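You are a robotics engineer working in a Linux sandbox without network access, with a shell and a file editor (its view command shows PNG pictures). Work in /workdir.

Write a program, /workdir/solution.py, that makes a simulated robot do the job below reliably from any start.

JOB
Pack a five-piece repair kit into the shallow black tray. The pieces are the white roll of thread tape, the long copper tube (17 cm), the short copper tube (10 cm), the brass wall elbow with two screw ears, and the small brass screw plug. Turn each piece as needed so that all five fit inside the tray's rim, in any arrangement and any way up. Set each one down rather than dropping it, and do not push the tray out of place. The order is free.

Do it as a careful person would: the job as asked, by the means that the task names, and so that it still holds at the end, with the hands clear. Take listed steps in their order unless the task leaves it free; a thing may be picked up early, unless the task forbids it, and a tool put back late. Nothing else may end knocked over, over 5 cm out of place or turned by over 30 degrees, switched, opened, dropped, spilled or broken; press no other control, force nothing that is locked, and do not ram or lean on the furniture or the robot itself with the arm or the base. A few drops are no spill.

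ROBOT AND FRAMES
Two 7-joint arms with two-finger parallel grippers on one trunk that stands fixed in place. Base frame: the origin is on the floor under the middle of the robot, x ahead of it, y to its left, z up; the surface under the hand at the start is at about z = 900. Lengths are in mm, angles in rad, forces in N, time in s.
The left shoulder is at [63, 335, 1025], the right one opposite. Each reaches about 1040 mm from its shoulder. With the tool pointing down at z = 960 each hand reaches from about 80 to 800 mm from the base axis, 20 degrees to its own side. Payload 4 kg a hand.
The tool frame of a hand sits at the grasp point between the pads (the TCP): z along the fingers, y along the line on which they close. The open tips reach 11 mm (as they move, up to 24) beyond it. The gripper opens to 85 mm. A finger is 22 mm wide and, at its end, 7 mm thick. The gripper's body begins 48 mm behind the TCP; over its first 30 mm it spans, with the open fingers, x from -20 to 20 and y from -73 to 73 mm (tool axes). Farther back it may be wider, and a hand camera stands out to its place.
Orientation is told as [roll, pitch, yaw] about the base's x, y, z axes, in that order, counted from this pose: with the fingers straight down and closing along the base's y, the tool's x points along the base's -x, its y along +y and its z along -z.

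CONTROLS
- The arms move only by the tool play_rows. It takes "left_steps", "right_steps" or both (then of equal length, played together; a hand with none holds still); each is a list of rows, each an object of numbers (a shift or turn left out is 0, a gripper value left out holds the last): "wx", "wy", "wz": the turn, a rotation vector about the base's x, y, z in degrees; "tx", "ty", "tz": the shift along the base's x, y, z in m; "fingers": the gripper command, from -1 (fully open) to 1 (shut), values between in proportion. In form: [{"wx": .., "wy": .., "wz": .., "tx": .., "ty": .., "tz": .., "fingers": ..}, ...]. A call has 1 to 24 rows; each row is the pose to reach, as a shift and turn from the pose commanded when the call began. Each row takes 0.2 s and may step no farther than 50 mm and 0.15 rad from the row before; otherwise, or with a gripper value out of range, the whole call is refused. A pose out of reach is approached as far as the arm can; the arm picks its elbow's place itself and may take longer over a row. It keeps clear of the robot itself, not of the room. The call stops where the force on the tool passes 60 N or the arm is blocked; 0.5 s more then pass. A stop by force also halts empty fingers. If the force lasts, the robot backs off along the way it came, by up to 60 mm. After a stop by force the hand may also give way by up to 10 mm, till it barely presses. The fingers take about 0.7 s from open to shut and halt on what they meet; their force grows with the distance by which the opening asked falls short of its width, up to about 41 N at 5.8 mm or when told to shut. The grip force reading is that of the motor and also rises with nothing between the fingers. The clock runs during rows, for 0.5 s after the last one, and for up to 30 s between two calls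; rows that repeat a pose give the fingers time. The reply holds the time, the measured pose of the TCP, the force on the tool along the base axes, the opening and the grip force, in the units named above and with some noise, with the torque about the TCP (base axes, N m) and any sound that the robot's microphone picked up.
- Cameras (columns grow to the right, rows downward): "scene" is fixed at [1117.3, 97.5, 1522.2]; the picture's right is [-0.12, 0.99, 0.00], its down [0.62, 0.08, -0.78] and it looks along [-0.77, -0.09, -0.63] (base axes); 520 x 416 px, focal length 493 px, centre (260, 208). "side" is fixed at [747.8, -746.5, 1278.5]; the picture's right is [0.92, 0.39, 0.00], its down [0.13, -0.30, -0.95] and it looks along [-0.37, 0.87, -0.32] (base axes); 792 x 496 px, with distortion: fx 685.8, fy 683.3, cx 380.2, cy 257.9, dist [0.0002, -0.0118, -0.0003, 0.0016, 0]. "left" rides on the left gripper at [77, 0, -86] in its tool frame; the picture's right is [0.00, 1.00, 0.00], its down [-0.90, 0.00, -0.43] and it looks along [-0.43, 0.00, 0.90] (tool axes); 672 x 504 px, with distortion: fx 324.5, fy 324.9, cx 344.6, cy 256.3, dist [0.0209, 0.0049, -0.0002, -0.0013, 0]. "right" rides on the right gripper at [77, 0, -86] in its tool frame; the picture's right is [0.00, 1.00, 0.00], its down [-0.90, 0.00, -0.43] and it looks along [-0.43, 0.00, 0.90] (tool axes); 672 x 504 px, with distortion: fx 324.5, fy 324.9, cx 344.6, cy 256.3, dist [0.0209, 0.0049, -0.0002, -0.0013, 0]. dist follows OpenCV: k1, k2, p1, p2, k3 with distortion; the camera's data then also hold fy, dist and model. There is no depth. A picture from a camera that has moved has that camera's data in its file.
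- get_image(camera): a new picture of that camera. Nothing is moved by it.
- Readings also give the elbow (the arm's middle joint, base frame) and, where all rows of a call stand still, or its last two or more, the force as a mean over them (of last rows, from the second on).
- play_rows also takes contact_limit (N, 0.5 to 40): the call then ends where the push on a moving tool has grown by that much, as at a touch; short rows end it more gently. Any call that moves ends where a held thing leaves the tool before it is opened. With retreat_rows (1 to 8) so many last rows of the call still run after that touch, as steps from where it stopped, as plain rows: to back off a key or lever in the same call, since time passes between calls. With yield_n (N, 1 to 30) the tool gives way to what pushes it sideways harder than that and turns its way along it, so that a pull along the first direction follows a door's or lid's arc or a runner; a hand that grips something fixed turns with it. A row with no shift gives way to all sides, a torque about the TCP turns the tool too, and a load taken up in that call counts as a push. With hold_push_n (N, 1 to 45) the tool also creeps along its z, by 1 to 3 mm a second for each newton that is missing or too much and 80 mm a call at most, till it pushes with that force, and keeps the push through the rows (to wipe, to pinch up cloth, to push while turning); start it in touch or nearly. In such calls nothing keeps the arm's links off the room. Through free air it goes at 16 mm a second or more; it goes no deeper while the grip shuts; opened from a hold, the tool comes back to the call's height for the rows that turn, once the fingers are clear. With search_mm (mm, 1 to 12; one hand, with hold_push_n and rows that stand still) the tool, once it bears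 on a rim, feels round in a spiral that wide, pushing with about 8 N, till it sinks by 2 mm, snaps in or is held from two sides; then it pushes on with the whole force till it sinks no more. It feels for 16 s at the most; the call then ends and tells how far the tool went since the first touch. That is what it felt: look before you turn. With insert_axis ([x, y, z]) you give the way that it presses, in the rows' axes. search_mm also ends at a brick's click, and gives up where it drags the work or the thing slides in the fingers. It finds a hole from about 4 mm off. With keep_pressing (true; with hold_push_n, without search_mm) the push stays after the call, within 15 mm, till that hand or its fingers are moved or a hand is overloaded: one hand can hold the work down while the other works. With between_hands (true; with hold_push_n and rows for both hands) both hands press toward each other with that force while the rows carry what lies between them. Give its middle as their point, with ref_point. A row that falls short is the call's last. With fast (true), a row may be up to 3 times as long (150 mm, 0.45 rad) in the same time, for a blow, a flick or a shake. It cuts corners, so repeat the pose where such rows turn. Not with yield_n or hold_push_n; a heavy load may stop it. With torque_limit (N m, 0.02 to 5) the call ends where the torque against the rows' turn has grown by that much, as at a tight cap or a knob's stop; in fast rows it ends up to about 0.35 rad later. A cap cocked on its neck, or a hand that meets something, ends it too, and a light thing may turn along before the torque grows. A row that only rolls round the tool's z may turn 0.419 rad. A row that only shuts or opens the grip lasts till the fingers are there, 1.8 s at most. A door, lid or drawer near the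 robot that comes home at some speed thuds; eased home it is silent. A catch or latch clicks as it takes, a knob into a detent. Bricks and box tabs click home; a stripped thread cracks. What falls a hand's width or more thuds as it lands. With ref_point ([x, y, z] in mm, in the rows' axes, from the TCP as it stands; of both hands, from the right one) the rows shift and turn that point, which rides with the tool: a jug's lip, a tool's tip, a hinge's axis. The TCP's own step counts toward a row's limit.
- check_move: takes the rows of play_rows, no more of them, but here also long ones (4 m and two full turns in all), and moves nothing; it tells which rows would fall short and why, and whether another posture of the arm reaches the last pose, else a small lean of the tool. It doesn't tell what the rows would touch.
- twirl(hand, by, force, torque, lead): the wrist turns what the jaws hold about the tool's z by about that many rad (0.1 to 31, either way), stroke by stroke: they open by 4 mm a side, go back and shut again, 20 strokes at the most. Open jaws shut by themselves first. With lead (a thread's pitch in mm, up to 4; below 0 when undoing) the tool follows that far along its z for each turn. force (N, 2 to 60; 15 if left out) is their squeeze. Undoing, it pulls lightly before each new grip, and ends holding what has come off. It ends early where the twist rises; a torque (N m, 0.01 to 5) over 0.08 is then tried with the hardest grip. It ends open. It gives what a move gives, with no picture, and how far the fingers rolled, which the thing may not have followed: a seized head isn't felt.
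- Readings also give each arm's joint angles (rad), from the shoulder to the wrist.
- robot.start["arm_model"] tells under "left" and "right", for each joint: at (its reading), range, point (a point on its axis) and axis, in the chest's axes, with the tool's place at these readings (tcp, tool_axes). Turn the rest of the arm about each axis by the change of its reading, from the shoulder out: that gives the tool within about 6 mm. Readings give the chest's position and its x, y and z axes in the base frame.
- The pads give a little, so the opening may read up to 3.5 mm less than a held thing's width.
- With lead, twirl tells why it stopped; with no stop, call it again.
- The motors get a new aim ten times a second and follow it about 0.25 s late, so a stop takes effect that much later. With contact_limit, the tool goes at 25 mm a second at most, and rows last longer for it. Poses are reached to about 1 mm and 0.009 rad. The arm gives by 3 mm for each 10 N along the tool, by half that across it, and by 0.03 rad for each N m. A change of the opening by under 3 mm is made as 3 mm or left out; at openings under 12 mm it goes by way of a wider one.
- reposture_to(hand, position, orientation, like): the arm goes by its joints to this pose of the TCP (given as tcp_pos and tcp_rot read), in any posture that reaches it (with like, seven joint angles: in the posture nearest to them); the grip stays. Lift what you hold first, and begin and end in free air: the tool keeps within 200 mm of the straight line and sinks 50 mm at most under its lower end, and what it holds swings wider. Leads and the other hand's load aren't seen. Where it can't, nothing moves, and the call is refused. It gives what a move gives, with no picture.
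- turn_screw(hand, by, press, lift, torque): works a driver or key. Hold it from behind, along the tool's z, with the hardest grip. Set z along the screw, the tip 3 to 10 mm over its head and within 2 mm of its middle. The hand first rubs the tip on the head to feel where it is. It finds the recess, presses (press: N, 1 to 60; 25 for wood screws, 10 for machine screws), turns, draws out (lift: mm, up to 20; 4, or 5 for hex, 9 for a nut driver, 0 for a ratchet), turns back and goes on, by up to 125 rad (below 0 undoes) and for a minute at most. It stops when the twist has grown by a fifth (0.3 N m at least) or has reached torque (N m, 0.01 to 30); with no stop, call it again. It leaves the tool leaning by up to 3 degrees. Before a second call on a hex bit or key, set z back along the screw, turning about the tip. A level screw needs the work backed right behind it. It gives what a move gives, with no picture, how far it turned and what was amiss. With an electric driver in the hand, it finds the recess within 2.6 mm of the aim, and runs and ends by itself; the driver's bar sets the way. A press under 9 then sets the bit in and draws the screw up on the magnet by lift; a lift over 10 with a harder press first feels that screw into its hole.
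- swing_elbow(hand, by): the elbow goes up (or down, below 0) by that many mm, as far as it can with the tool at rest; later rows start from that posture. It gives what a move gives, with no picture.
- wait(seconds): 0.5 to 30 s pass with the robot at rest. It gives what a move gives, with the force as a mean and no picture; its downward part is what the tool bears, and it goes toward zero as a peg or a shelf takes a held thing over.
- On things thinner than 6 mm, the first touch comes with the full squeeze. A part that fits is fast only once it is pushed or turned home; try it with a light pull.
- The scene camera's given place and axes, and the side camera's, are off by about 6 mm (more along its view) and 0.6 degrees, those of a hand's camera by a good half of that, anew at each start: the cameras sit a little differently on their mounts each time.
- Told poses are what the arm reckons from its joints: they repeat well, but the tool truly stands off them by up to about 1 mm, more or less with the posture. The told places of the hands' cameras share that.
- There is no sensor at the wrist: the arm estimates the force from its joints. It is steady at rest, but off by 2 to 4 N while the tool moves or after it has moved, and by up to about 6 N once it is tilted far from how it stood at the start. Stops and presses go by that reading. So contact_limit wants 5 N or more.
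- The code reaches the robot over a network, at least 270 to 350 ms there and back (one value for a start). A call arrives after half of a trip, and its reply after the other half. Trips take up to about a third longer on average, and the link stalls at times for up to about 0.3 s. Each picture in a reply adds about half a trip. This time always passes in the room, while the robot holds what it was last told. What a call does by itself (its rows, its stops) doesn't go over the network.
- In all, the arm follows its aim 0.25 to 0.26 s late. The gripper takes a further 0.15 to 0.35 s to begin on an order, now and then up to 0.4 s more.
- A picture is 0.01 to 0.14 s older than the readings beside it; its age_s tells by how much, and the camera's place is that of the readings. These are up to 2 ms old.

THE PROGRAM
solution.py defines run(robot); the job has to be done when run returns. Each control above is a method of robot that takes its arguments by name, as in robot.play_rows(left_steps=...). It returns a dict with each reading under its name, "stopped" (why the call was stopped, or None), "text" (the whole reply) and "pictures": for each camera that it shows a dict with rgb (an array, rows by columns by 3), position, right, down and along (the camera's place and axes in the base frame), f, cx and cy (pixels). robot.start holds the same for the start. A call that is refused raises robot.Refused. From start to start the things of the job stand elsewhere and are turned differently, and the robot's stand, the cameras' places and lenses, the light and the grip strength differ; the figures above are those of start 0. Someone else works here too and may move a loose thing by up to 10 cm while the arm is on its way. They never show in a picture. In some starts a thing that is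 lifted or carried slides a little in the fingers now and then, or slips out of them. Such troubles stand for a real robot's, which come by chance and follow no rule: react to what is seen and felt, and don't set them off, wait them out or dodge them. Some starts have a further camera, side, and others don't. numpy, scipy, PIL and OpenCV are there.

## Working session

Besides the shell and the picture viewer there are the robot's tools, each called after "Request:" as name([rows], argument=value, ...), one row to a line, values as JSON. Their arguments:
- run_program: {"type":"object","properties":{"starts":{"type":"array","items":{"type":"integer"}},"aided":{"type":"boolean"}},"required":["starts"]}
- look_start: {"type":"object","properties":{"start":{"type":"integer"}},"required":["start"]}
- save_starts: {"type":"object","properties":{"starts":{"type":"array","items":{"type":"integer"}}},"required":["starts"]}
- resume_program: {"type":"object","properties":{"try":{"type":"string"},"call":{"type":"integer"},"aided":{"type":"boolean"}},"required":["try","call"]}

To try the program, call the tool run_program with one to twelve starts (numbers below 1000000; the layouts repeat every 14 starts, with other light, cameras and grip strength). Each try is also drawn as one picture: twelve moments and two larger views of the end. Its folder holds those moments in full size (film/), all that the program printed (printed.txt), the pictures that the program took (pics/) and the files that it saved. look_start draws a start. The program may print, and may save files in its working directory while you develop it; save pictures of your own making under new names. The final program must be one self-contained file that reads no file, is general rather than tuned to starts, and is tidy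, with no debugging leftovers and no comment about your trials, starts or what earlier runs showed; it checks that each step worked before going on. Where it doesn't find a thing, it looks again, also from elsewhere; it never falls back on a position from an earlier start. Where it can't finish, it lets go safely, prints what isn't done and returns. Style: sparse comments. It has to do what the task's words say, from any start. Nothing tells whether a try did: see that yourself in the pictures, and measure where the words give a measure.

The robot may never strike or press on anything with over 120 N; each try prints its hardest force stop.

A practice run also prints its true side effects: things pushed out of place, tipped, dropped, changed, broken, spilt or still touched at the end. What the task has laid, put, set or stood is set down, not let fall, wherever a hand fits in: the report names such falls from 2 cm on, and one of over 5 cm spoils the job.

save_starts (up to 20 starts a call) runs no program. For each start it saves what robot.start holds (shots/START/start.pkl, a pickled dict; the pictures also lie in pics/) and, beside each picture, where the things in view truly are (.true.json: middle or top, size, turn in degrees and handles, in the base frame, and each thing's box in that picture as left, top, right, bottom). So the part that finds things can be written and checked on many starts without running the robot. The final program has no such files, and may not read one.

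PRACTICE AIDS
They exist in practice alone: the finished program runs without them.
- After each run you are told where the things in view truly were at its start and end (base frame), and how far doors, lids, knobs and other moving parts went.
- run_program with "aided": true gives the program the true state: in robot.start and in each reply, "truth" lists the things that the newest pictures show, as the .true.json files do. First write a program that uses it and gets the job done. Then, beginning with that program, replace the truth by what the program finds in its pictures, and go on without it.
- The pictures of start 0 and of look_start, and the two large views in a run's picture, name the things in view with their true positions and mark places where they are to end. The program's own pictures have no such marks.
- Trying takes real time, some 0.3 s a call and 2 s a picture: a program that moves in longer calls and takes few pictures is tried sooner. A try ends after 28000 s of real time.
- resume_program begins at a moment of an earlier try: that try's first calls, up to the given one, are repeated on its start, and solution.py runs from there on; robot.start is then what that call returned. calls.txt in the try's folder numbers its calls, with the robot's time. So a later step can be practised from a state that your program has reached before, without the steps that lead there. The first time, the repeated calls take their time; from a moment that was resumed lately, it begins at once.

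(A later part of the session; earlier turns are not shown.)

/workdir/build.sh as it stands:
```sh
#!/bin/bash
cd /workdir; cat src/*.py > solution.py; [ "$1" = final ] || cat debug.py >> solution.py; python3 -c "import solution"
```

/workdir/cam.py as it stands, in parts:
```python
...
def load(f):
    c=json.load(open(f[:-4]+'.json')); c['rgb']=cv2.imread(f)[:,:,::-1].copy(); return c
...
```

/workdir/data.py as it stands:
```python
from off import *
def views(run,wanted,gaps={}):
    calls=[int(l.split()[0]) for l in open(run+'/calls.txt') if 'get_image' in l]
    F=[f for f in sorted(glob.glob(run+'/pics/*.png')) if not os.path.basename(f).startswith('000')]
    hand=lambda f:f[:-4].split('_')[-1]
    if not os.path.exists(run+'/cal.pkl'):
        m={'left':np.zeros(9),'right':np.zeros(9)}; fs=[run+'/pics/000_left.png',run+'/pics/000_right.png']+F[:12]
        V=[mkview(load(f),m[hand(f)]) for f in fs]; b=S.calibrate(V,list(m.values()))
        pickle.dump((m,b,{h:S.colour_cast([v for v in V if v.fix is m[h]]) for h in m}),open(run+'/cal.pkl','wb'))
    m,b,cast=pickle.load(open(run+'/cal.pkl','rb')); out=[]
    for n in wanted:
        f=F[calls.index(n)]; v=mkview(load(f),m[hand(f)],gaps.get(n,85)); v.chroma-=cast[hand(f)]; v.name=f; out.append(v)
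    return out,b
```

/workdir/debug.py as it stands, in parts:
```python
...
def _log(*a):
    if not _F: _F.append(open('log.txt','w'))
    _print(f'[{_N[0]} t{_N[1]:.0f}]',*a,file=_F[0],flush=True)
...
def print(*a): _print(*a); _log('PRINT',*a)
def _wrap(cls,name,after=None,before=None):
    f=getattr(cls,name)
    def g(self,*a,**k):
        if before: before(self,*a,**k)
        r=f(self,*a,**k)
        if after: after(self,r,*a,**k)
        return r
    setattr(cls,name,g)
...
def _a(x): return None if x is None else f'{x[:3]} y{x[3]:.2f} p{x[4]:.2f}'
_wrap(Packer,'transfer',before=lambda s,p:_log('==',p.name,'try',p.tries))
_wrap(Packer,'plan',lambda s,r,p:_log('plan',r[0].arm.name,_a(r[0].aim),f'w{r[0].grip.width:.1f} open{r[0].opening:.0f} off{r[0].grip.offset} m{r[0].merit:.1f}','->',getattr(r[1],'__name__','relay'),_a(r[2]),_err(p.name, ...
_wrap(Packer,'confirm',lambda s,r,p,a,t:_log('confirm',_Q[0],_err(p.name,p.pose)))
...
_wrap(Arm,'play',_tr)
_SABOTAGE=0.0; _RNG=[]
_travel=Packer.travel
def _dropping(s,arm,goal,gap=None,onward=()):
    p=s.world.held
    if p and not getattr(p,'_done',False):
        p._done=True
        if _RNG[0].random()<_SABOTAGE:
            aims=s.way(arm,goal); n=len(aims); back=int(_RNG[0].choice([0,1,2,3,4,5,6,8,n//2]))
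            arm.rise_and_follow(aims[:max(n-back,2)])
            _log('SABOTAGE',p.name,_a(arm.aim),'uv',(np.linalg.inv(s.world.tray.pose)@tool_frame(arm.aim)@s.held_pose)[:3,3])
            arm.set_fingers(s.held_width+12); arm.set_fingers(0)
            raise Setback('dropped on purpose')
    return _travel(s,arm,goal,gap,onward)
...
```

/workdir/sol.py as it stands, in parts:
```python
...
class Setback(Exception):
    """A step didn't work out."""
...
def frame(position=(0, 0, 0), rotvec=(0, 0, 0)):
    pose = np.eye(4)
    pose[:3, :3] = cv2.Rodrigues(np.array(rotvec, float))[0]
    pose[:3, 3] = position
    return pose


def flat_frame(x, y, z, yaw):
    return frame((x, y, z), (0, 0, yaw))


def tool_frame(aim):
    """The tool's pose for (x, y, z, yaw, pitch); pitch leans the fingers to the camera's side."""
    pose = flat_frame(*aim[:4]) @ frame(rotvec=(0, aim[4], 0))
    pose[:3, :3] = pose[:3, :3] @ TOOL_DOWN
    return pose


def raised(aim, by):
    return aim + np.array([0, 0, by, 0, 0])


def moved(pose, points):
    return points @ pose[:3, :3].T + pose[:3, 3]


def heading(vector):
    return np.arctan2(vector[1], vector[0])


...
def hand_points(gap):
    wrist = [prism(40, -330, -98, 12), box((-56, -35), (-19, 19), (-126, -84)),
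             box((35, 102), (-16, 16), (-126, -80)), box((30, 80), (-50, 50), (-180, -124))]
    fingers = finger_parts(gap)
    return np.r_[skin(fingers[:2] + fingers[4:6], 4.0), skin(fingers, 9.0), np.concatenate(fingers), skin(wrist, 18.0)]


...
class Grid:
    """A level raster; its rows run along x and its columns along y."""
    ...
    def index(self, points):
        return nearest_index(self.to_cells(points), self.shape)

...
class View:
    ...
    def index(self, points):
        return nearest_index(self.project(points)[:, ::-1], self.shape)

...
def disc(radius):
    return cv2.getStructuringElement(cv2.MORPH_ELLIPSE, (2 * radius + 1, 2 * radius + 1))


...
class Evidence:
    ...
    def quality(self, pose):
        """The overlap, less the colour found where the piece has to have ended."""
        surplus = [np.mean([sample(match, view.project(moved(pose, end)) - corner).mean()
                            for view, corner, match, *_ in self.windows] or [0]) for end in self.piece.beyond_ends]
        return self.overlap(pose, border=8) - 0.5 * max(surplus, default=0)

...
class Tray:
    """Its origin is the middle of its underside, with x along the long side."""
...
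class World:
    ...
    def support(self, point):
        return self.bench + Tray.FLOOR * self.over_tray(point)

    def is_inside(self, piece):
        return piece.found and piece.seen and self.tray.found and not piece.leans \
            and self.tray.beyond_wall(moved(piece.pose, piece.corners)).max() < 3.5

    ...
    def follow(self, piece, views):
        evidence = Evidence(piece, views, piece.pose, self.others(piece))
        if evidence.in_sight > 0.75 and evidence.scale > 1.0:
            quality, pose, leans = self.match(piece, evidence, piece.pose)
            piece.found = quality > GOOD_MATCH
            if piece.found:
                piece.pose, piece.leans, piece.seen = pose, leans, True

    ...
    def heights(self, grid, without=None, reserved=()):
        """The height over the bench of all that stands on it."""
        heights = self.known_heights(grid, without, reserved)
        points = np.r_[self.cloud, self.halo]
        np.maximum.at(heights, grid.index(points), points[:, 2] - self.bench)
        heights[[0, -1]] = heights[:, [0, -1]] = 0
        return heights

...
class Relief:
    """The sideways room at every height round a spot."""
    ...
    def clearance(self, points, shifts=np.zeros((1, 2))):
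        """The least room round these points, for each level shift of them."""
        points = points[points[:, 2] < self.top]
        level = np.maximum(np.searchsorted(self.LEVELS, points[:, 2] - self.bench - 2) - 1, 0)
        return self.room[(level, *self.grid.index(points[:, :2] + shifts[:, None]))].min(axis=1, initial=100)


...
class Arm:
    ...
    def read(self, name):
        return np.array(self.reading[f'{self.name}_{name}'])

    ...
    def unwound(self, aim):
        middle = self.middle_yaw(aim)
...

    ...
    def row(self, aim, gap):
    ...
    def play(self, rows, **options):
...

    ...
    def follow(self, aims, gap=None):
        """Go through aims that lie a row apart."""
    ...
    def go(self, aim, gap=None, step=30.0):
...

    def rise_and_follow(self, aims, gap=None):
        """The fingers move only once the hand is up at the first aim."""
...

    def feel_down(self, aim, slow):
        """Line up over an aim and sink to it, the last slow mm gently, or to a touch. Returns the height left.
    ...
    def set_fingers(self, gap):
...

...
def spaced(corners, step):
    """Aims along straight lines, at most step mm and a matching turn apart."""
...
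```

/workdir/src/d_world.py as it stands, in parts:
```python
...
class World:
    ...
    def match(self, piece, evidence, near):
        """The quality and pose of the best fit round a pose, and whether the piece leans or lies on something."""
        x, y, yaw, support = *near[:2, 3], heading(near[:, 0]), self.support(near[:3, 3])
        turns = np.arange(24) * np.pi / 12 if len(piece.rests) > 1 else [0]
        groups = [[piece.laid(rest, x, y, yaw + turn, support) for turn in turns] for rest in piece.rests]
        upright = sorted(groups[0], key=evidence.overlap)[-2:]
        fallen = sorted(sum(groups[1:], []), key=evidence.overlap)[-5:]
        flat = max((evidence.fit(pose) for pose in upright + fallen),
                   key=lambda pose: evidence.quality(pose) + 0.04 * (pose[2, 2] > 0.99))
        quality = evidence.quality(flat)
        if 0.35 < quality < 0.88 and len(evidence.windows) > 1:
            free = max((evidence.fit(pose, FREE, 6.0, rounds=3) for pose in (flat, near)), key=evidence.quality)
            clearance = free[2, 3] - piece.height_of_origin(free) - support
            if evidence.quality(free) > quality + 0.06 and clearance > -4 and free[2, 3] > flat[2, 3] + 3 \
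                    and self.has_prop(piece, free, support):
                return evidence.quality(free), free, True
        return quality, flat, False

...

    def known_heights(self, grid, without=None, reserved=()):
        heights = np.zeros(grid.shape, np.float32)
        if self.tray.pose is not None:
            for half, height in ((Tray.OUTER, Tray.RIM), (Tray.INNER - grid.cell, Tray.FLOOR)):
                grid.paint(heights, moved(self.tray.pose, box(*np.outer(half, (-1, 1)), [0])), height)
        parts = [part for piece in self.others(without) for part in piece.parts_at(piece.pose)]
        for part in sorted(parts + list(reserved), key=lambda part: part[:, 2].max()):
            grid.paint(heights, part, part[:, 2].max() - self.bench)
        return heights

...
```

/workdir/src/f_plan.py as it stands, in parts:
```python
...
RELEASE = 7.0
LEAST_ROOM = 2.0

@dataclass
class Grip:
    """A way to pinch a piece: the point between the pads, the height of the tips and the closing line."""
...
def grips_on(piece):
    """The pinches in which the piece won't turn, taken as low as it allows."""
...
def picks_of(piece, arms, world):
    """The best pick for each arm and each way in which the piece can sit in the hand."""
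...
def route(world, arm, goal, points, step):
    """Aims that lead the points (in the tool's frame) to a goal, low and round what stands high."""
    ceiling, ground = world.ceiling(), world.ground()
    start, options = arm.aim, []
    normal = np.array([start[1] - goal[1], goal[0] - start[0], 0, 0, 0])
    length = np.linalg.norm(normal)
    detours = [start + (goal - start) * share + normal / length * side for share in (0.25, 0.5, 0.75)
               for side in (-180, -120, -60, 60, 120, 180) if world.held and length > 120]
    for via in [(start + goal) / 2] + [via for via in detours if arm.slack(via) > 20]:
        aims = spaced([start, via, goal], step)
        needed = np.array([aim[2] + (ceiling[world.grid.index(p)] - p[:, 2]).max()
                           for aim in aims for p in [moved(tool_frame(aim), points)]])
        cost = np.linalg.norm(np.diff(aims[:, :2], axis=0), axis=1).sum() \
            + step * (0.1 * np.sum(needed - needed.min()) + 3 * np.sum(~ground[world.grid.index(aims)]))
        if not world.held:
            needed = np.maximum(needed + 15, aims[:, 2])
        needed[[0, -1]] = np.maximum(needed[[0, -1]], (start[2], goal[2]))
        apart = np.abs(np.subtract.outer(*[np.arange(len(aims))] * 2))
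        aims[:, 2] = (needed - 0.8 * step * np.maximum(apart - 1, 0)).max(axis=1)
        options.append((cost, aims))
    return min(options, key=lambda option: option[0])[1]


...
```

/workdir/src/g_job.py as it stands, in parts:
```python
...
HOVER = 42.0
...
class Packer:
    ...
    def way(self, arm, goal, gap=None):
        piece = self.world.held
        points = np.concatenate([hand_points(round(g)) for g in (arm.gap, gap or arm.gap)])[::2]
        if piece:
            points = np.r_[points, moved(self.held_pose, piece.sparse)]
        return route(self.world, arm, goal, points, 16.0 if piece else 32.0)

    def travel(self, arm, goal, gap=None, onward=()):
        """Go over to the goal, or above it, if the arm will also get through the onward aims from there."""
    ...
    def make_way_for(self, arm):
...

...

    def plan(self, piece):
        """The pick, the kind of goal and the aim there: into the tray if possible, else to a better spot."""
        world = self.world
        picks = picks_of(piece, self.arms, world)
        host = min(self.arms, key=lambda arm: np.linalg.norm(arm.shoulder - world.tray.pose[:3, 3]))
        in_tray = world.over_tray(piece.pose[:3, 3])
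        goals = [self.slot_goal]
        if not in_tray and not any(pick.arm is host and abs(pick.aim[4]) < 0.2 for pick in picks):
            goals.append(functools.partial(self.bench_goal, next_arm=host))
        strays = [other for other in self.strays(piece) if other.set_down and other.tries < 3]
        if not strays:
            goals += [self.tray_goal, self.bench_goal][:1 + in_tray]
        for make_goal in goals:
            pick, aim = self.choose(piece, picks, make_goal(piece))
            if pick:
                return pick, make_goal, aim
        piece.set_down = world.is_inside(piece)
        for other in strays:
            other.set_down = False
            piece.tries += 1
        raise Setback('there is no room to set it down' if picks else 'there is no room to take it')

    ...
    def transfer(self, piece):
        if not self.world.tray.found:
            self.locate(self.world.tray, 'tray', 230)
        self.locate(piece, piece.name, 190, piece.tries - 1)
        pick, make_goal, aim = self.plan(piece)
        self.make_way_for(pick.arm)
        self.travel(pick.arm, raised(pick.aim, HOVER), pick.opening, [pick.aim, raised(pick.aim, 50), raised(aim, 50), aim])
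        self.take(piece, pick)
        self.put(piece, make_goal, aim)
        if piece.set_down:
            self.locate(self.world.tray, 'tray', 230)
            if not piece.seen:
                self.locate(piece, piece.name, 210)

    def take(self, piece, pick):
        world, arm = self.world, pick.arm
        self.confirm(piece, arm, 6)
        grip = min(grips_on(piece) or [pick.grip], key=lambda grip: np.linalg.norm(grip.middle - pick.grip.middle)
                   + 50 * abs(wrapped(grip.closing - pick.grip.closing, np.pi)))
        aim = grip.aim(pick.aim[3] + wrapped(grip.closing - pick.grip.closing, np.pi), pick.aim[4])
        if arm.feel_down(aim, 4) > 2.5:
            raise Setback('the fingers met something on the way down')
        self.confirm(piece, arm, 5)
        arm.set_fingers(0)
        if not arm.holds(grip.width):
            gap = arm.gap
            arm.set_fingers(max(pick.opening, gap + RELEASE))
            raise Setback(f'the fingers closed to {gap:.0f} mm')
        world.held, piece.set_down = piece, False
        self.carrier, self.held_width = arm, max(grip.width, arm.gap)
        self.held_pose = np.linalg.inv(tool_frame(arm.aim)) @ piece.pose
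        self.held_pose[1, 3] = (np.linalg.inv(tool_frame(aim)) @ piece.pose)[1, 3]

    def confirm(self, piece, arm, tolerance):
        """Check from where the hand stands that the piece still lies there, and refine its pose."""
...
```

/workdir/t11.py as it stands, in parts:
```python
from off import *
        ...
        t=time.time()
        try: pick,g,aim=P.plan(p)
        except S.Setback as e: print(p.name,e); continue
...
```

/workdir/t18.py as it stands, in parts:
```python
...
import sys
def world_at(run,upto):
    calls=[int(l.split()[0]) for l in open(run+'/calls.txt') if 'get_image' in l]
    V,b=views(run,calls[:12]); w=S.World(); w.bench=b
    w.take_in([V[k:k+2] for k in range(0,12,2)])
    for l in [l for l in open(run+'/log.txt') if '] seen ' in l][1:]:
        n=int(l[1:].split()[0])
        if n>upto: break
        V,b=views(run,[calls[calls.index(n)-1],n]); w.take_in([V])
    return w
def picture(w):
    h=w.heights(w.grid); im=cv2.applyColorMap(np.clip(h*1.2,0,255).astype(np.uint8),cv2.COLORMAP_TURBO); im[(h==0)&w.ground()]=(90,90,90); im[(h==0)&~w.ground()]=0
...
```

Request:
run_program(starts=[28,29,30,33,34,38], aided=true)

```text
start 28: the program ran to its end; ended at 308 s after 177 calls; force stops 0; side effects: none; picture: runs/016_start28/film.png
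truly, at the start (base frame, mm): roll of thread tape middle [571.0, -41.0, 907.0], turned 173.0 degrees; tube tray top [400.0, -178.0, 904.0], turned -86.0 degrees; long copper tube middle [389.0, 95.0, 908.0], turned 77.0 degrees; short copper tube middle [579.0, 223.0, 908.0], turned -168.0 degrees; hex brass wall elbow middle [552.0, 158.0, 916.0], turned -172.0 degrees; brass test plug middle [753.0, -146.0, 913.0], turned 65.0 degrees; tube tray middle [400.0, -178.0, 911.0], turned -86.0 degrees; scale power key middle [685.0, 70.0, 947.0], slid to -0.0 (shut 0.0, open 2.0); sanding block middle [430.0, -430.0, 915.0], turned -85.0 degrees; tare key middle [685.0, 25.0, 947.0], slid to -0.0 (shut 0.0, open 2.0); sample key middle [685.0, -22.0, 947.0], slid to -0.0 (shut 0.0, open 2.0); new copper end cap middle [650.0, -181.0, 911.0], turned 110.0 degrees; hand cup brush middle [545.0, -443.0, 912.0], turned 82.0 degrees; new copper end cap middle [658.0, -159.0, 911.0], turned 60.0 degrees; tin of end caps middle [670.0, -175.0, 925.0], turned -90.0 degrees; new copper end cap middle [670.0, -196.0, 911.0], turned -90.0 degrees
truly, at the end (base frame, mm): roll of thread tape middle [425.0, -132.0, 911.0], turned -177.0 degrees; tube tray top [400.0, -178.0, 904.0], turned -86.0 degrees; long copper tube middle [391.0, -177.0, 912.0], turned -86.0 degrees; short copper tube middle [369.0, -140.0, 912.0], turned 94.0 degrees; hex brass wall elbow middle [435.0, -237.0, 920.0], turned -86.0 degrees; brass test plug middle [433.0, -176.0, 917.0], turned 15.0 degrees; vice jaw middle [354.0, -770.0, 970.0], slid to 0.0 (shut 0.0, open 80.0); sanding block middle [430.0, -430.0, 915.0], turned -85.0 degrees; vice screw bar middle [280.0, -770.0, 946.0], turned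 to 0.0 degrees (shut 0.0, open 200.0); hand cup brush middle [545.0, -443.0, 912.0], turned 82.0 degrees; batch card middle [560.0, -570.0, 900.0], turned 0.0 degrees; copper coupling middle [639.0, 447.0, 909.0], turned -113.0 degrees; copper coupling middle [660.0, 470.0, 909.0], turned -109.0 degrees; rubber stamp middle [680.0, -640.0, 939.0], turned -90.0 degrees; copper coupling middle [657.0, 441.0, 909.0], turned -111.0 degrees; copper coupling middle [651.0, 412.0, 909.0], turned -67.0 degrees
truly, parts that move: scale power key slides from 0 (shut) to 2 (open) mm: -0 at the start, -0 to -0 on the way, -0 at the end; tare key slides from 0 (shut) to 2 (open) mm: -0 at the start, -0 to -0 on the way, -0 at the end; sample key slides from 0 (shut) to 2 (open) mm: -0 at the start, -0 to -0 on the way, -0 at the end; brusher spindle brush turns from 0 (shut) to 360 (open) degrees: 0 at the start, 0 to 0 on the way, 0 at the end; brusher switch turns from -11 (shut) to 11 (open) degrees: -11 at the start, -11 to -11 on the way, -11 at the end; vice jaw slides from 0 (shut) to 80 (open) mm: 0 at the start, 0 to 0 on the way, 0 at the end; vice screw bar turns from 0 (shut) to 200 (open) degrees: 0 at the start, 0 to 0 on the way, 0 at the end
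plug: dropped on purpose
plug: there is no room to take it
All five pieces are in the tray.

start 29: the program ran to its end; ended at 394 s after 238 calls; force stops 0; side effects: none; picture: runs/016_start29/film.png
truly, at the start (base frame, mm): roll of thread tape middle [499.0, -33.0, 907.0], turned 22.0 degrees; tube tray top [525.0, -199.0, 904.0], turned 89.0 degrees; long copper tube middle [438.0, 202.0, 908.0], turned 123.0 degrees; short copper tube middle [491.0, 403.0, 908.0], turned -36.0 degrees; hex brass wall elbow middle [391.0, -12.0, 916.0], turned -92.0 degrees; brass test plug middle [375.0, -264.0, 913.0], turned 53.0 degrees; tube tray middle [525.0, -199.0, 911.0], turned 89.0 degrees; scale power key middle [685.0, 120.0, 947.0], slid to -0.0 (shut 0.0, open 2.0); tare key middle [685.0, 75.0, 947.0], slid to -0.0 (shut 0.0, open 2.0); sample key middle [685.0, 28.0, 947.0], slid to -0.0 (shut 0.0, open 2.0); sanding block middle [430.0, -380.0, 915.0], turned -85.0 degrees; new copper end cap middle [650.0, -131.0, 911.0], turned 110.0 degrees; hand cup brush middle [545.0, -393.0, 912.0], turned 82.0 degrees; new copper end cap middle [658.0, -109.0, 911.0], turned 60.0 degrees; new copper end cap middle [670.0, -146.0, 911.0], turned -90.0 degrees; tin of end caps middle [670.0, -125.0, 925.0], turned -90.0 degrees
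truly, at the end (base frame, mm): roll of thread tape middle [554.0, -124.0, 921.0], turned -42.0 degrees; tube tray top [525.0, -199.0, 904.0], turned 89.0 degrees; long copper tube middle [516.0, -202.0, 912.0], turned 89.0 degrees; short copper tube middle [499.0, -157.0, 912.0], turned -91.0 degrees; hex brass wall elbow middle [556.0, -259.0, 920.0], turned -91.0 degrees; brass test plug middle [476.0, -261.0, 917.0], turned 107.0 degrees; vice jaw middle [354.0, -720.0, 970.0], slid to 0.0 (shut 0.0, open 80.0); vice screw bar middle [280.0, -720.0, 946.0], turned to 0.0 degrees (shut 0.0, open 200.0); sanding block middle [430.0, -380.0, 915.0], turned -85.0 degrees; batch card middle [560.0, -520.0, 900.0], turned 0.0 degrees; hand cup brush middle [545.0, -393.0, 912.0], turned 82.0 degrees; copper coupling middle [639.0, 497.0, 909.0], turned -113.0 degrees; copper coupling middle [660.0, 520.0, 909.0], turned -109.0 degrees; copper coupling middle [657.0, 491.0, 909.0], turned -111.0 degrees; copper coupling middle [651.0, 462.0, 909.0], turned -67.0 degrees; rubber stamp middle [680.0, -590.0, 939.0], turned -90.0 degrees
truly, parts that move: scale power key slides from 0 (shut) to 2 (open) mm: -0 at the start, -0 to -0 on the way, -0 at the end; tare key slides from 0 (shut) to 2 (open) mm: -0 at the start, -0 to -0 on the way, -0 at the end; sample key slides from 0 (shut) to 2 (open) mm: -0 at the start, -0 to -0 on the way, -0 at the end; brusher spindle brush turns from 0 (shut) to 360 (open) degrees: 0 at the start, 0 to 0 on the way, 0 at the end; brusher switch turns from -11 (shut) to 11 (open) degrees: -11 at the start, -11 to -11 on the way, -11 at the end; vice jaw slides from 0 (shut) to 80 (open) mm: 0 at the start, 0 to 0 on the way, 0 at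 the end; vice screw bar turns from 0 (shut) to 200 (open) degrees: 0 at the start, 0 to 0 on the way, 0 at the end
tape: it is no longer where it was seen
tape: dropped on purpose
tape: there is no room to take it
elbow: dropped on purpose
plug: dropped on purpose
plug: there is no room to take it
short tube: dropped on purpose
tape: there is no room to take it
plug: there is no room to take it
tape: there is no room to take it
tape: there is no room to take it
Not done: tape not seen lying in the tray.

start 30: the program ran to its end; ended at 352 s after 219 calls; force stops 0; side effects: none; picture: runs/016_start30/film.png
truly, at the start (base frame, mm): roll of thread tape middle [566.0, 67.0, 907.0], turned 118.0 degrees; tube tray top [437.0, 7.0, 904.0], turned 99.0 degrees; long copper tube middle [413.0, 255.0, 908.0], turned -88.0 degrees; short copper tube middle [414.0, 396.0, 908.0], turned 31.0 degrees; hex brass wall elbow middle [498.0, 192.0, 916.0], turned 156.0 degrees; brass test plug middle [587.0, -181.0, 913.0], turned -141.0 degrees; tube tray middle [437.0, 7.0, 911.0], turned 99.0 degrees; new copper end cap middle [650.0, -81.0, 911.0], turned 110.0 degrees; new copper end cap middle [658.0, -59.0, 911.0], turned 60.0 degrees; sanding block middle [430.0, -330.0, 915.0], turned -85.0 degrees; tin of end caps middle [670.0, -75.0, 925.0], turned -90.0 degrees; new copper end cap middle [670.0, -96.0, 911.0], turned -90.0 degrees; new copper end cap middle [670.0, -75.0, 911.0], turned 160.0 degrees; new copper end cap middle [682.0, -59.0, 911.0], turned 10.0 degrees; new copper end cap middle [689.0, -81.0, 911.0], turned -40.0 degrees; hand cup brush middle [545.0, -343.0, 912.0], turned 82.0 degrees
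truly, at the end (base frame, mm): roll of thread tape middle [459.0, 58.0, 911.0], turned -103.0 degrees; tube tray top [437.0, 7.0, 904.0], turned 99.0 degrees; long copper tube middle [427.0, 4.0, 912.0], turned 99.0 degrees; short copper tube middle [383.0, 41.0, 912.0], turned -82.0 degrees; hex brass wall elbow middle [475.0, -46.0, 920.0], turned 126.0 degrees; brass test plug middle [408.0, -62.0, 917.0], turned -129.0 degrees; vice jaw middle [354.0, -670.0, 970.0], slid to 0.0 (shut 0.0, open 80.0); vice screw bar middle [280.0, -670.0, 946.0], turned to 0.0 degrees (shut 0.0, open 200.0); sanding block middle [430.0, -330.0, 915.0], turned -85.0 degrees; batch card middle [560.0, -470.0, 900.0], turned 0.0 degrees; hand cup brush middle [545.0, -343.0, 912.0], turned 82.0 degrees; rubber stamp middle [680.0, -540.0, 939.0], turned -90.0 degrees; copper coupling middle [675.0, 456.0, 909.0], turned -90.0 degrees; copper coupling middle [697.0, 452.0, 909.0], turned -71.0 degrees
truly, parts that move: scale power key slides from 0 (shut) to 2 (open) mm: -0 at the start, -0 to -0 on the way, -0 at the end; brusher spindle brush turns from 0 (shut) to 360 (open) degrees: 0 at the start, 0 to 0 on the way, 0 at the end; tare key slides from 0 (shut) to 2 (open) mm: -0 at the start, -0 to -0 on the way, -0 at the end; brusher switch turns from -11 (shut) to 11 (open) degrees: -11 at the start, -11 to -11 on the way, -11 at the end; vice jaw slides from 0 (shut) to 80 (open) mm: 0 at the start, 0 to 0 on the way, 0 at the end; vice screw bar turns from 0 (shut) to 200 (open) degrees: 0 at the start, 0 to 0 on the way, 0 at the end; sample key slides from 0 (shut) to 2 (open) mm: -0 at the start, -0 to -0 on the way, -0 at the end
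elbow: dropped on purpose
short tube: dropped on purpose
long tube: dropped on purpose
All five pieces are in the tray.

start 33: the program ran to its end; ended at 408 s after 235 calls; force stops 0; side effects: none; picture: runs/016_start33/film.png
truly, at the start (base frame, mm): roll of thread tape middle [550.0, 53.0, 907.0], turned 84.0 degrees; tube tray top [441.0, -142.0, 904.0], turned 63.0 degrees; long copper tube middle [490.0, 116.0, 908.0], turned -172.0 degrees; short copper tube middle [384.0, 365.0, 908.0], turned 29.0 degrees; hex brass wall elbow middle [537.0, 188.0, 916.0], turned 157.0 degrees; brass test plug middle [721.0, -398.0, 913.0], turned -170.0 degrees; tube tray middle [441.0, -142.0, 911.0], turned 63.0 degrees; sanding block middle [430.0, -380.0, 915.0], turned -85.0 degrees; scale power key middle [685.0, 120.0, 947.0], slid to -0.0 (shut 0.0, open 2.0); tare key middle [685.0, 75.0, 947.0], slid to -0.0 (shut 0.0, open 2.0); hand cup brush middle [545.0, -393.0, 912.0], turned 82.0 degrees; new copper end cap middle [650.0, -131.0, 911.0], turned 110.0 degrees; sample key middle [685.0, 28.0, 947.0], slid to -0.0 (shut 0.0, open 2.0); new copper end cap middle [670.0, -146.0, 911.0], turned -90.0 degrees; tin of end caps middle [670.0, -125.0, 925.0], turned -90.0 degrees; new copper end cap middle [670.0, -125.0, 911.0], turned 160.0 degrees
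truly, at the end (base frame, mm): roll of thread tape middle [486.0, -116.0, 911.0], turned 63.0 degrees; tube tray top [441.0, -142.0, 904.0], turned 63.0 degrees; long copper tube middle [432.0, -144.0, 912.0], turned 62.0 degrees; short copper tube middle [435.0, -94.0, 912.0], turned -117.0 degrees; hex brass wall elbow middle [443.0, -207.0, 920.0], turned -145.0 degrees; brass test plug middle [377.0, -178.0, 917.0], turned 83.0 degrees; vice jaw middle [354.0, -720.0, 970.0], slid to 0.0 (shut 0.0, open 80.0); vice screw bar middle [280.0, -720.0, 946.0], turned to 0.0 degrees (shut 0.0, open 200.0); sanding block middle [430.0, -380.0, 915.0], turned -85.0 degrees; batch card middle [560.0, -520.0, 900.0], turned 0.0 degrees; hand cup brush middle [545.0, -393.0, 912.0], turned 82.0 degrees; copper coupling middle [639.0, 497.0, 909.0], turned -113.0 degrees; copper coupling middle [660.0, 520.0, 909.0], turned -109.0 degrees; copper coupling middle [657.0, 491.0, 909.0], turned -111.0 degrees; copper coupling middle [651.0, 462.0, 909.0], turned -67.0 degrees; rubber stamp middle [680.0, -590.0, 939.0], turned -90.0 degrees
truly, parts that move: scale power key slides from 0 (shut) to 2 (open) mm: -0 at the start, -0 to -0 on the way, -0 at the end; tare key slides from 0 (shut) to 2 (open) mm: -0 at the start, -0 to -0 on the way, -0 at the end; sample key slides from 0 (shut) to 2 (open) mm: -0 at the start, -0 to -0 on the way, -0 at the end; brusher spindle brush turns from 0 (shut) to 360 (open) degrees: 0 at the start, 0 to 0 on the way, 0 at the end; brusher switch turns from -11 (shut) to 11 (open) degrees: -11 at the start, -11 to -11 on the way, -11 at the end; vice jaw slides from 0 (shut) to 80 (open) mm: 0 at the start, 0 to 0 on the way, 0 at the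 end; vice screw bar turns from 0 (shut) to 200 (open) degrees: 0 at the start, 0 to 0 on the way, 0 at the end
elbow: dropped on purpose
plug: dropped on purpose
long tube: dropped on purpose
All five pieces are in the tray.

start 34: the program ran to its end; ended at 406 s after 251 calls; force stops 0; side effects: none; picture: runs/016_start34/film.png
truly, at the start (base frame, mm): roll of thread tape middle [623.0, 69.0, 907.0], turned -105.0 degrees; tube tray top [499.0, -138.0, 904.0], turned -140.0 degrees; long copper tube middle [496.0, 75.0, 908.0], turned -106.0 degrees; short copper tube middle [436.0, 463.0, 908.0], turned 76.0 degrees; hex brass wall elbow middle [578.0, 184.0, 916.0], turned 89.0 degrees; brass test plug middle [864.0, -157.0, 913.0], turned 56.0 degrees; tube tray middle [499.0, -138.0, 911.0], turned -140.0 degrees; sanding block middle [480.0, -380.0, 915.0], turned -85.0 degrees; scale power key middle [735.0, 120.0, 947.0], slid to -0.0 (shut 0.0, open 2.0); tare key middle [735.0, 75.0, 947.0], slid to -0.0 (shut 0.0, open 2.0)
truly, at the end (base frame, mm): roll of thread tape middle [480.0, -185.0, 911.0], turned -51.0 degrees; tube tray top [499.0, -138.0, 904.0], turned -140.0 degrees; long copper tube middle [492.0, -125.0, 912.0], turned -140.0 degrees; short copper tube middle [467.0, -70.0, 908.0], turned 44.0 degrees; hex brass wall elbow middle [566.0, -123.0, 920.0], turned 40.0 degrees; brass test plug middle [524.0, -71.0, 917.0], turned -39.0 degrees; vice jaw middle [404.0, -720.0, 970.0], slid to 0.0 (shut 0.0, open 80.0); vice screw bar middle [330.0, -720.0, 946.0], turned to 0.0 degrees (shut 0.0, open 200.0); sanding block middle [480.0, -380.0, 915.0], turned -85.0 degrees; batch card middle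 [610.0, -520.0, 900.0], turned 0.0 degrees; hand cup brush middle [595.0, -393.0, 912.0], turned 82.0 degrees; copper coupling middle [689.0, 497.0, 909.0], turned -113.0 degrees; copper coupling middle [710.0, 520.0, 909.0], turned -109.0 degrees
truly, parts that move: scale power key slides from 0 (shut) to 2 (open) mm: -0 at the start, -0 to -0 on the way, -0 at the end; tare key slides from 0 (shut) to 2 (open) mm: -0 at the start, -0 to -0 on the way, -0 at the end; brusher spindle brush turns from 0 (shut) to 360 (open) degrees: 0 at the start, 0 to 0 on the way, 0 at the end; sample key slides from 0 (shut) to 2 (open) mm: -0 at the start, -0 to -0 on the way, -0 at the end; brusher switch turns from -11 (shut) to 11 (open) degrees: -11 at the start, -11 to -11 on the way, -11 at the end; vice jaw slides from 0 (shut) to 80 (open) mm: 0 at the start, 0 to 0 on the way, 0 at the end; vice screw bar turns from 0 (shut) to 200 (open) degrees: 0 at the start, 0 to 0 on the way, 0 at the end
tape: dropped on purpose
plug: dropped on purpose
short tube: dropped on purpose
short tube: there is no room to take it
short tube: there is no room to take it
short tube: there is no room to take it
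short tube: there is no room to take it
short tube: there is no room to take it
short tube: there is no room to take it
long tube: dropped on purpose
Not done: short tube not seen lying in the tray.

start 38: the program ran to its end; ended at 890 s after 579 calls; force stops 0; side effects: none; picture: runs/016_start38/film.png
truly, at the start (base frame, mm): roll of thread tape middle [539.0, 21.0, 907.0], turned 56.0 degrees; tube tray top [486.0, -178.0, 904.0], turned -2.0 degrees; long copper tube middle [530.0, -68.0, 908.0], turned 14.0 degrees; short copper tube middle [536.0, 370.0, 908.0], turned 114.0 degrees; hex brass wall elbow middle [591.0, 119.0, 916.0], turned -165.0 degrees; brass test plug middle [658.0, -279.0, 913.0], turned 121.0 degrees; tube tray middle [486.0, -178.0, 911.0], turned -2.0 degrees; scale power key middle [735.0, 70.0, 947.0], slid to -0.0 (shut 0.0, open 2.0); tare key middle [735.0, 25.0, 947.0], slid to -0.0 (shut 0.0, open 2.0); sample key middle [735.0, -22.0, 947.0], slid to -0.0 (shut 0.0, open 2.0); sanding block middle [480.0, -430.0, 915.0], turned -85.0 degrees; new copper end cap middle [700.0, -181.0, 911.0], turned 110.0 degrees; tin of end caps middle [720.0, -175.0, 925.0], turned -90.0 degrees; new copper end cap middle [720.0, -196.0, 911.0], turned -90.0 degrees; new copper end cap middle [720.0, -175.0, 911.0], turned 160.0 degrees; hand cup brush middle [595.0, -443.0, 912.0], turned 82.0 degrees
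truly, at the end (base frame, mm): roll of thread tape middle [441.0, -205.0, 911.0], turned 141.0 degrees; tube tray top [486.0, -178.0, 904.0], turned -2.0 degrees; long copper tube middle [530.0, -68.0, 908.0], turned 14.0 degrees; short copper tube middle [455.0, -86.0, 924.0], turned 15.0 degrees; hex brass wall elbow middle [542.0, -211.0, 920.0], turned -148.0 degrees; brass test plug middle [566.0, -146.0, 913.0], turned 90.0 degrees; vice jaw middle [404.0, -770.0, 970.0], slid to 0.0 (shut 0.0, open 80.0); vice screw bar middle [330.0, -770.0, 946.0], turned to 0.0 degrees (shut 0.0, open 200.0); sanding block middle [480.0, -430.0, 915.0], turned -85.0 degrees; hand cup brush middle [595.0, -443.0, 912.0], turned 82.0 degrees; batch card middle [610.0, -570.0, 900.0], turned 0.0 degrees; copper coupling middle [689.0, 447.0, 909.0], turned -113.0 degrees
truly, parts that move: scale power key slides from 0 (shut) to 2 (open) mm: -0 at the start, -0 to -0 on the way, -0 at the end; tare key slides from 0 (shut) to 2 (open) mm: -0 at the start, -0 to -0 on the way, -0 at the end; sample key slides from 0 (shut) to 2 (open) mm: -0 at the start, -0 to -0 on the way, -0 at the end; brusher spindle brush turns from 0 (shut) to 360 (open) degrees: 0 at the start, 0 to 0 on the way, 0 at the end; vice jaw slides from 0 (shut) to 80 (open) mm: 0 at the start, 0 to 0 on the way, 0 at the end; vice screw bar turns from 0 (shut) to 200 (open) degrees: 0 at the start, 0 to 0 on the way, 0 at the end; brusher switch turns from -11 (shut) to 11 (open) degrees: -11 at the start, -11 to -11 on the way, -11 at the end
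elbow: dropped on purpose
plug: dropped on purpose
plug: there is no room to take it
short tube: dropped on purpose
short tube: the short tube was not found
short tube: the short tube was not found
short tube: the short tube was not found
short tube: the short tube was not found
short tube: there is no room to take it
plug: there is no room to take it
long tube: it is no longer where it was seen
long tube: there is no room to take it
long tube: there is no room to take it
long tube: there is no room to take it
long tube: there is no room to take it
long tube: there is no room to take it
long tube: there is no room to take it
Not done: short tube, long tube not seen lying in the tray.
```

```bash
cd /workdir && grep -E "SABOT|seen|PRINT" runs/016_start29/log.txt | cut -c1-210 | sed -n 4,9p; echo;  grep -E "SABOT|seen|PRINT" runs/016_start34/log.txt | cut -c1-210 | grep -A4 "SABOTAGE short"; echo; grep -E "SABOT|seen|PRINT" runs/016_start38/log.txt | cut -c1-210 | grep -A7 "SABOTAGE short"; python3 - <<'E'
from PIL import Image
import glob
ims=[]
for st in (29,34,38):
    fs=[f for f in sorted(glob.glob(f'runs/016_start{st}/pics/*.png'))]
    ims.append(Image.open(fs[-1]))
    print(fs[-1])
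ims.append(Image.open(sorted(glob.glob('runs/016_start28/pics/*.png'))[-1]))
W=Image.new('RGB',(672*2,504*2))
for k,i in enumerate(ims): W.paste(i,((k%2)*672,(k//2)*504))
W.save('pics/m1.png')
E
```

```text
[47 t78] seen tray c1.21; tape q0.91 [565.  28. 908.]
[52 t84] seen tray c0.00; tape q0.92 [566.  28. 908.]; elbow q0.92 [393. -12. 915.]
[60 t102] SABOTAGE tape [ 557.3 -103.9  962.6] y-2.71 p-0.01 uv [ 95.9 -31.   45.5]
[62 t105] PRINT tape: dropped on purpose
[68 t111] seen tray c1.35; tape q0.88 LEANS fallen uv[ 76.6 -28.2]
[68 t111] PRINT tape: there is no room to take it

[167 t284] SABOTAGE short tube [463.5 -33.  962.3] y0.79 p-0.00 uv [14.3 99.8 44.9]
[169 t286] PRINT short tube: dropped on purpose
[175 t292] seen tray c1.00; short tube q0.81 [466. -68. 907.]; elbow q0.94 uv[ 60.5 -29. ]; plug q0.94 uv[62.1 35.2]
[175 t292] PRINT short tube: there is no room to take it
[180 t299] seen tray c1.61; short tube q0.76 [466. -68. 907.]; tape q0.91 uv[-45.2 -24.2]; elbow q0.94 uv[ 61.1 -28.8]; plug q0.93 uv[62.1 35.6]

[149 t257] SABOTAGE short tube [457.2 -86.5 964.2] y0.20 p-0.00 uv [-32.9  90.   45.3]
[151 t260] PRINT short tube: dropped on purpose
[160 t275] seen tray c1.30; long tube q0.89 LOST; short tube q0.37 LOST; elbow q0.85 uv[ 58.4 -32.7]; plug q0.94 fallen uv[80.7 34.9]
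[166 t284] seen tray c1.46; long tube q0.87 LOST; short tube q0.38 LOST
[198 t327] seen tray c1.17; long tube q0.73 LOST; short tube q0.67 LOST
[230 t369] seen tray c1.06; long tube q0.67 LOST; short tube q0.72 LOST
[230 t369] PRINT short tube: the short tube was not found
[237 t384] seen tray c1.20; long tube q0.85 LOST; short tube q0.77 LOST; tape q0.91 uv[-44.2 -28.5]; plug q0.94 fallen uv[80.4 35.4]
runs/016_start29/pics/272_right.png
runs/016_start34/pics/287_right.png
runs/016_start38/pics/628_right.png
```

View /workdir/pics/m1.png

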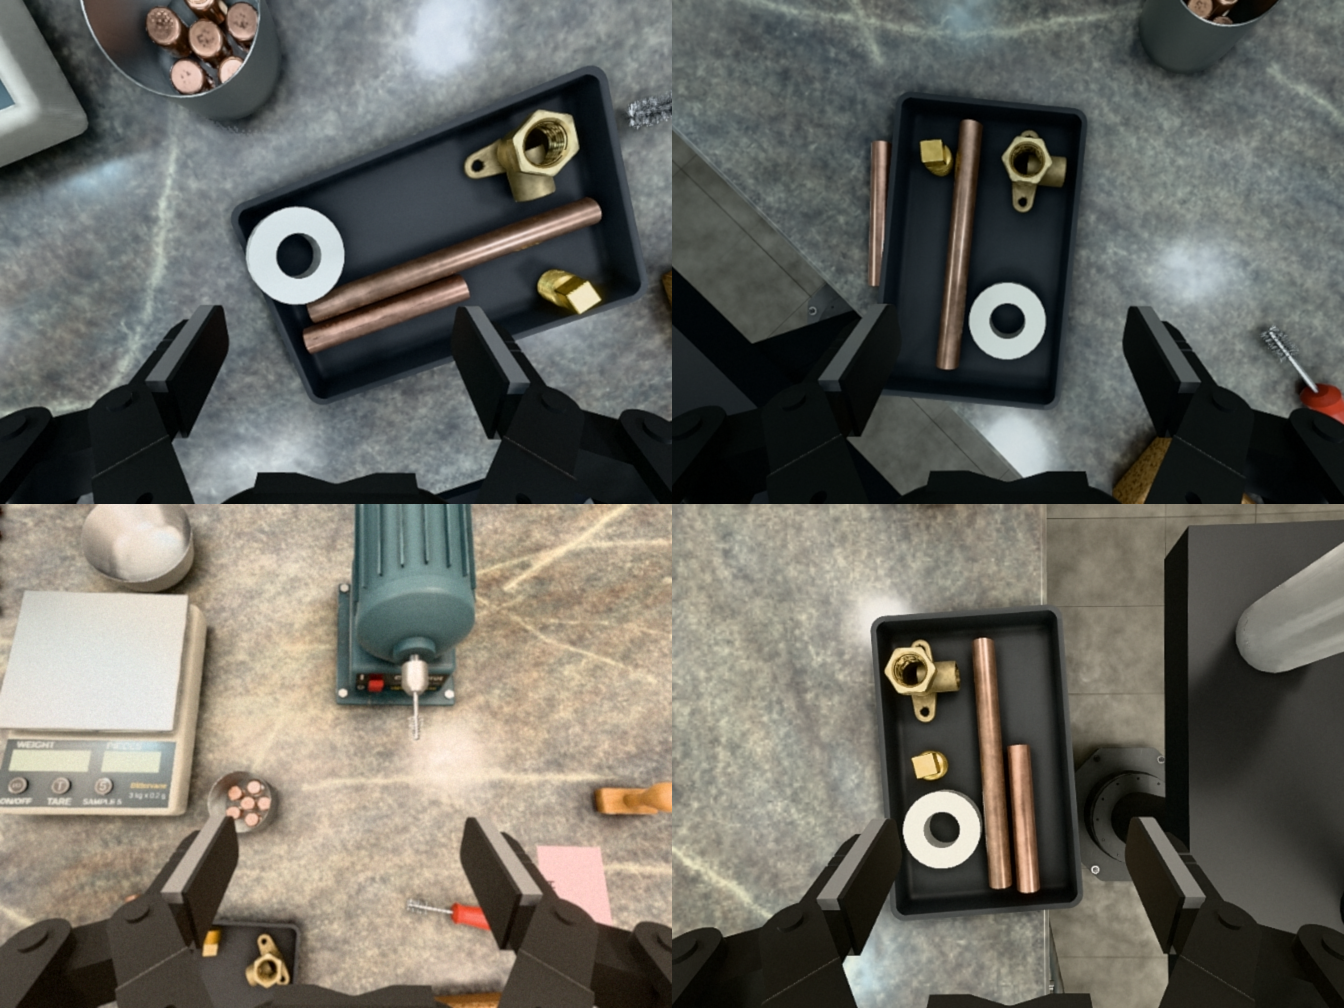

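```bash
cd /workdir && python3 - <<'E'
p='src/f_plan.py'; s=open(p).read()
new='''def push_for(piece, arms, world):
    """An arm and two aims: a level stroke of the shut fingers that brings a hemmed-in piece into the open."""
    centre, lengths = piece.pose[:3, 3], np.arange(0, 105, 5)
    relief, ground = Relief(world, centre, piece, 320), world.ground()
    body = moved(piece.pose, piece.sparse)
    untouched = body[[relief.clearance(point[None])[0] > 2.5 for point in body]]
    hands = [moved(tool_frame(grip.aim(grip.closing + np.pi / 2, 0)), hand_points(round(grip.width + RELEASE)))
             for grip in grips_on(piece)]
    best = (0.0, None)
    for direction in heading(piece.pose[:, 0]) + np.arange(24) * np.pi / 12:
        axes = flat_frame(*centre[:2], 0, direction)
        shifts = np.outer(lengths, axes[:2, 0])
        passable = (relief.clearance(untouched, shifts) > 0) & ground[world.grid.index(centre[:2] + 1.4 * shifts)]
        room = np.max([relief.clearance(hand, shifts) for hand in hands or [body]], axis=0)
        gains = np.where(lengths >= 20, np.minimum(room, 8) - LEAST_ROOM - 0.02 * lengths, 0)
        local = moved(np.linalg.inv(axes), body)
        for tips, side, quarter, pitch in itertools.product((world.support(centre) + 3, world.bench + Tray.RIM + 6),
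                                                            (0, -6, 6), range(4), (0, 0.3, 0.54)):
            beside = np.abs(local[:, 1] - side)
            if (gains * passable).max() <= best[0] or not np.any((beside < 6) & (local[:, 2] > tips + 6)):
                continue
            behind = moved(axes, np.array([local[beside < 15, 0].min() - 17 - 20 * pitch, side, tips + 6]))
            aim = Grip(behind, tips, 0, 0, 0, 0).aim(direction + quarter * np.pi / 2, pitch)
            clear = relief.clearance(moved(tool_frame(aim), hand_points(0)), shifts) >= LEAST_ROOM
            merits = np.minimum.accumulate(clear & passable) * gains - 0.1 * abs(side) - pitch
            for arm in arms:
                start = arm.unwound(aim)
                end = start + (*shifts[merits.argmax()], 0, 0, 0)
                if merits.max() > best[0] and min(map(arm.slack, (start, end, raised(start, 70)))) > 0:
                    best = (merits.max(), (arm, start, end))
    return best[1]


@dataclass
class Goal:'''
s=s.replace("@dataclass\nclass Goal:",new)
s=s.replace('''    """Aims that lead the points (in the tool's frame) to a goal, low and round what stands high."""
    ceiling, ground = world.ceiling(), world.ground()
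''','''    """Aims that lead the points (in the tool's frame) to a goal: low, and over bare bench where possible."""
    ceiling = world.ceiling()
    toll = 3.0 * ~world.ground() + cv2.dilate(world.heights(world.grid), disc(7)).clip(0, 16) / 16
''')
s=s.replace("step * (0.1 * np.sum(needed - needed.min()) + 3 * np.sum(~ground[world.grid.index(aims)]))","step * np.sum(0.1 * (needed - needed.min()) + toll[world.grid.index(aims)])")
open(p,'w').write(s)

p='src/g_job.py'; s=open(p).read()
s=s.replace("for g in (arm.gap, gap or arm.gap)])[::2]","for g in (arm.gap, gap) if g is not None])[::2]")
s=s.replace('''    def plan(self, piece):
        """The pick, the kind of goal and the aim there: into the tray if possible, else to a better spot."""
        world = self.world
        picks = picks_of(piece, self.arms, world)
''','''    def plan(self, piece, picks):
        """The pick, the kind of goal and the aim there: into the tray if possible, else to a better spot."""
        world = self.world
''')
s=s.replace('''        pick, make_goal, aim = self.plan(piece)
''','''        picks = picks_of(piece, self.arms, self.world)
        if not picks and not self.world.is_inside(piece):
            return self.push_free(piece)
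        pick, make_goal, aim = self.plan(piece, picks)
''')
s=s.replace('''    def take(self, piece, pick):
''','''    def push_free(self, piece):
        push = push_for(piece, self.arms, self.world)
        if push is None:
            raise Setback('there is no room to take it')
        arm, start, end = push
        self.make_way_for(arm)
        self.travel(arm, raised(start, HOVER), 0, [start, end])
        self.confirm(piece, arm, 6)
        if arm.feel_down(start, 4) > 2.5:
            raise Setback('the fingers met something on the way down')
        arm.play([arm.row(aim, None) for aim in spaced([start, end], 4.5)[1:]], contact_limit=8)
        piece.pose, piece.seen = frame(arm.aim[:3] - start[:3]) @ piece.pose, False
        back = arm.aim + 5 * (start - end) / np.linalg.norm(start - end)
        arm.follow(spaced([arm.aim, back, raised(back, HOVER)], 12.0)[1:])

    def take(self, piece, pick):
''')
open(p,'w').write(s)

s=open('debug.py').read()
s=s.replace("_wrap(Packer,'plan',lambda s,r,p:","_wrap(Packer,'push_free',lambda s,r,p:_log('PUSHED',p.name,p.pose[:3,3]))\n_wrap(Packer,'plan',lambda s,r,p,k:")
s=s.replace('''            aims=s.way(arm,goal); n=len(aims)''','''            if _TARGETED:
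                g=_RNG[0]; sg=g.choice([-1,1],2); tray=s.world.tray.pose
                uv={'tape':(96,33),'plug':(g.uniform(0,60),75),'elbow':(g.uniform(0,80),g.uniform(55,75))}.get(p.name,(g.uniform(0,30),73))
                spot=moved(tray,np.r_[sg*uv,0]); goal=goal.copy()
                goal[:2]+=spot[:2]-(tool_frame(goal)@s.held_pose)[:2,3]; goal[2]-=14
                aims=s.way(arm,goal); arm.rise_and_follow(aims); arm.go(goal)
                _log('SABOTAGE',p.name,_a(arm.aim),'uv',sg*uv); arm.set_fingers(s.held_width+12); arm.set_fingers(0)
                raise Setback('dropped on purpose')
            aims=s.way(arm,goal); n=len(aims)''')
s=s.replace("_SABOTAGE=0.0; ","_SABOTAGE=0.0; _TARGETED=0; ")
open('debug.py','w').write(s)
s=open('t11.py').read().replace("P.plan(p)","P.plan(p,S.picks_of(p,P.arms,w))"); open('t11.py','w').write(s)
E
cat > t23.py <<'E'
from t18 import *
for st,call,name in ((29,68,'tape'),(34,175,'short tube')):
    w=world_at(f'runs/016_start{st}',call)
    class R: Refused=RuntimeError; start=pickle.load(open(f'shots/{st%14}/start.pkl','rb'))
    P=S.Packer(R()); P.world=w; p=next(p for p in w.pieces if p.name==name)
    print(p.found,p.leans,p.pose[:3,3],len(S.grips_on(p)),len(S.picks_of(p,P.arms,w)))
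    t=time.time(); r=S.push_for(p,P.arms,w); inv=np.linalg.inv(w.tray.pose)
    print(r and (r[0].name,r[1],r[2],'uv',S.moved(inv,p.pose[:3,3]),S.moved(inv,r[1][:3]),S.moved(inv,r[2][:3])),time.time()-t)
E
python3 t23.py
```

```text
True True [ 586.18 -113.77 1116.55] 8 7
('right', array([626.4 , -95.92, 953.01,  -2.72,   0.  ]), array([ 608.12, -104.03,  953.01,   -2.72,    0.  ]), 'uv', array([ 87.34, -60.56, 215.78]), array([ 105.98, -100.41,   52.24]), array([ 97.5 , -82.29,  52.24])) 0.6885819435119629
True False [435.89 462.71 907.02] 3 18
('left', array([419.56, 397.73, 926.25,   1.32,   0.  ]), array([424.43, 417.13, 926.25,   1.32,   0.  ]), 'uv', array([338.73, 498.78,   8.  ]), array([284.36, 459.64,  27.24]), array([300.59, 471.32,  27.24])) 0.3050692081451416
```

```bash
cd /workdir && python3 - <<'E'
p='src/d_world.py'; s=open(p).read()
old=s[s.index("            clearance = free[2, 3]"):s.index("    def known_heights")]
new='''            if evidence.quality(free) > quality + 0.06 and free[2, 3] > flat[2, 3] + 3 \\
                    and np.linalg.norm((free - flat)[:3, 3]) < 60 and self.is_propped(piece, free, support):
                return evidence.quality(free), free, True
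        return quality, flat, False

    def is_propped(self, piece, pose, support):
        """Whether something stands under the piece that is high enough to hold it in this pose."""
        grid, body = Grid(pose[:2, 3] - 110, pose[:2, 3] + 110, 1.0), moved(pose, piece.sparse)
        prop = self.bench + self.heights(grid, piece)[grid.index(body)].max()
        return prop > support + 5 and support - 4 < body[:, 2].min() < prop + 6

'''
s=s.replace(old,new); open(p,'w').write(s)
s=open('t18.py').read()
s=s.replace("""[1:]:
        n=int(l[1:].split()[0])
        if n>upto: break
""","""[1:]:
        n=int(l[1:].split()[0])
        if n>upto: break
        if n==upto and lost: next(p for p in w.pieces if p.name==lost).found=False
""").replace("def world_at(run,upto):","def world_at(run,upto,lost=None):")
open('t18.py','w').write(s)
E
python3 t23.py; sed -i "s/,call)$/,call,name)/" t23.py; python3 t23.py
```

```text
True True [ 553.87 -123.36  923.99] 32 0
('right', array([ 596.96, -117.03,  953.01,   -3.  ,    0.  ]), array([ 572.22, -120.66,  953.01,   -3.  ,    0.  ]), 'uv', array([ 77.11, -28.44,  23.22]), array([ 84.29, -71.39,  52.24]), array([ 80.17, -46.74,  52.24])) 2.037653684616089
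True False [435.89 462.71 907.02] 3 18
('left', array([419.56, 397.73, 926.25,   1.32,   0.  ]), array([424.43, 417.13, 926.25,   1.32,   0.  ]), 'uv', array([338.73, 498.78,   8.  ]), array([284.36, 459.64,  27.24]), array([300.59, 471.32,  27.24])) 0.3000819683074951
True True [ 553.87 -123.36  923.99] 32 0
('right', array([ 596.96, -117.03,  953.01,   -3.  ,    0.  ]), array([ 572.22, -120.66,  953.01,   -3.  ,    0.  ]), 'uv', array([ 77.11, -28.44,  23.22]), array([ 84.29, -71.39,  52.24]), array([ 80.17, -46.74,  52.24])) 1.9017233848571777
True False [466.21 -68.31 907.02] 3 0
None 0.8923065662384033
```

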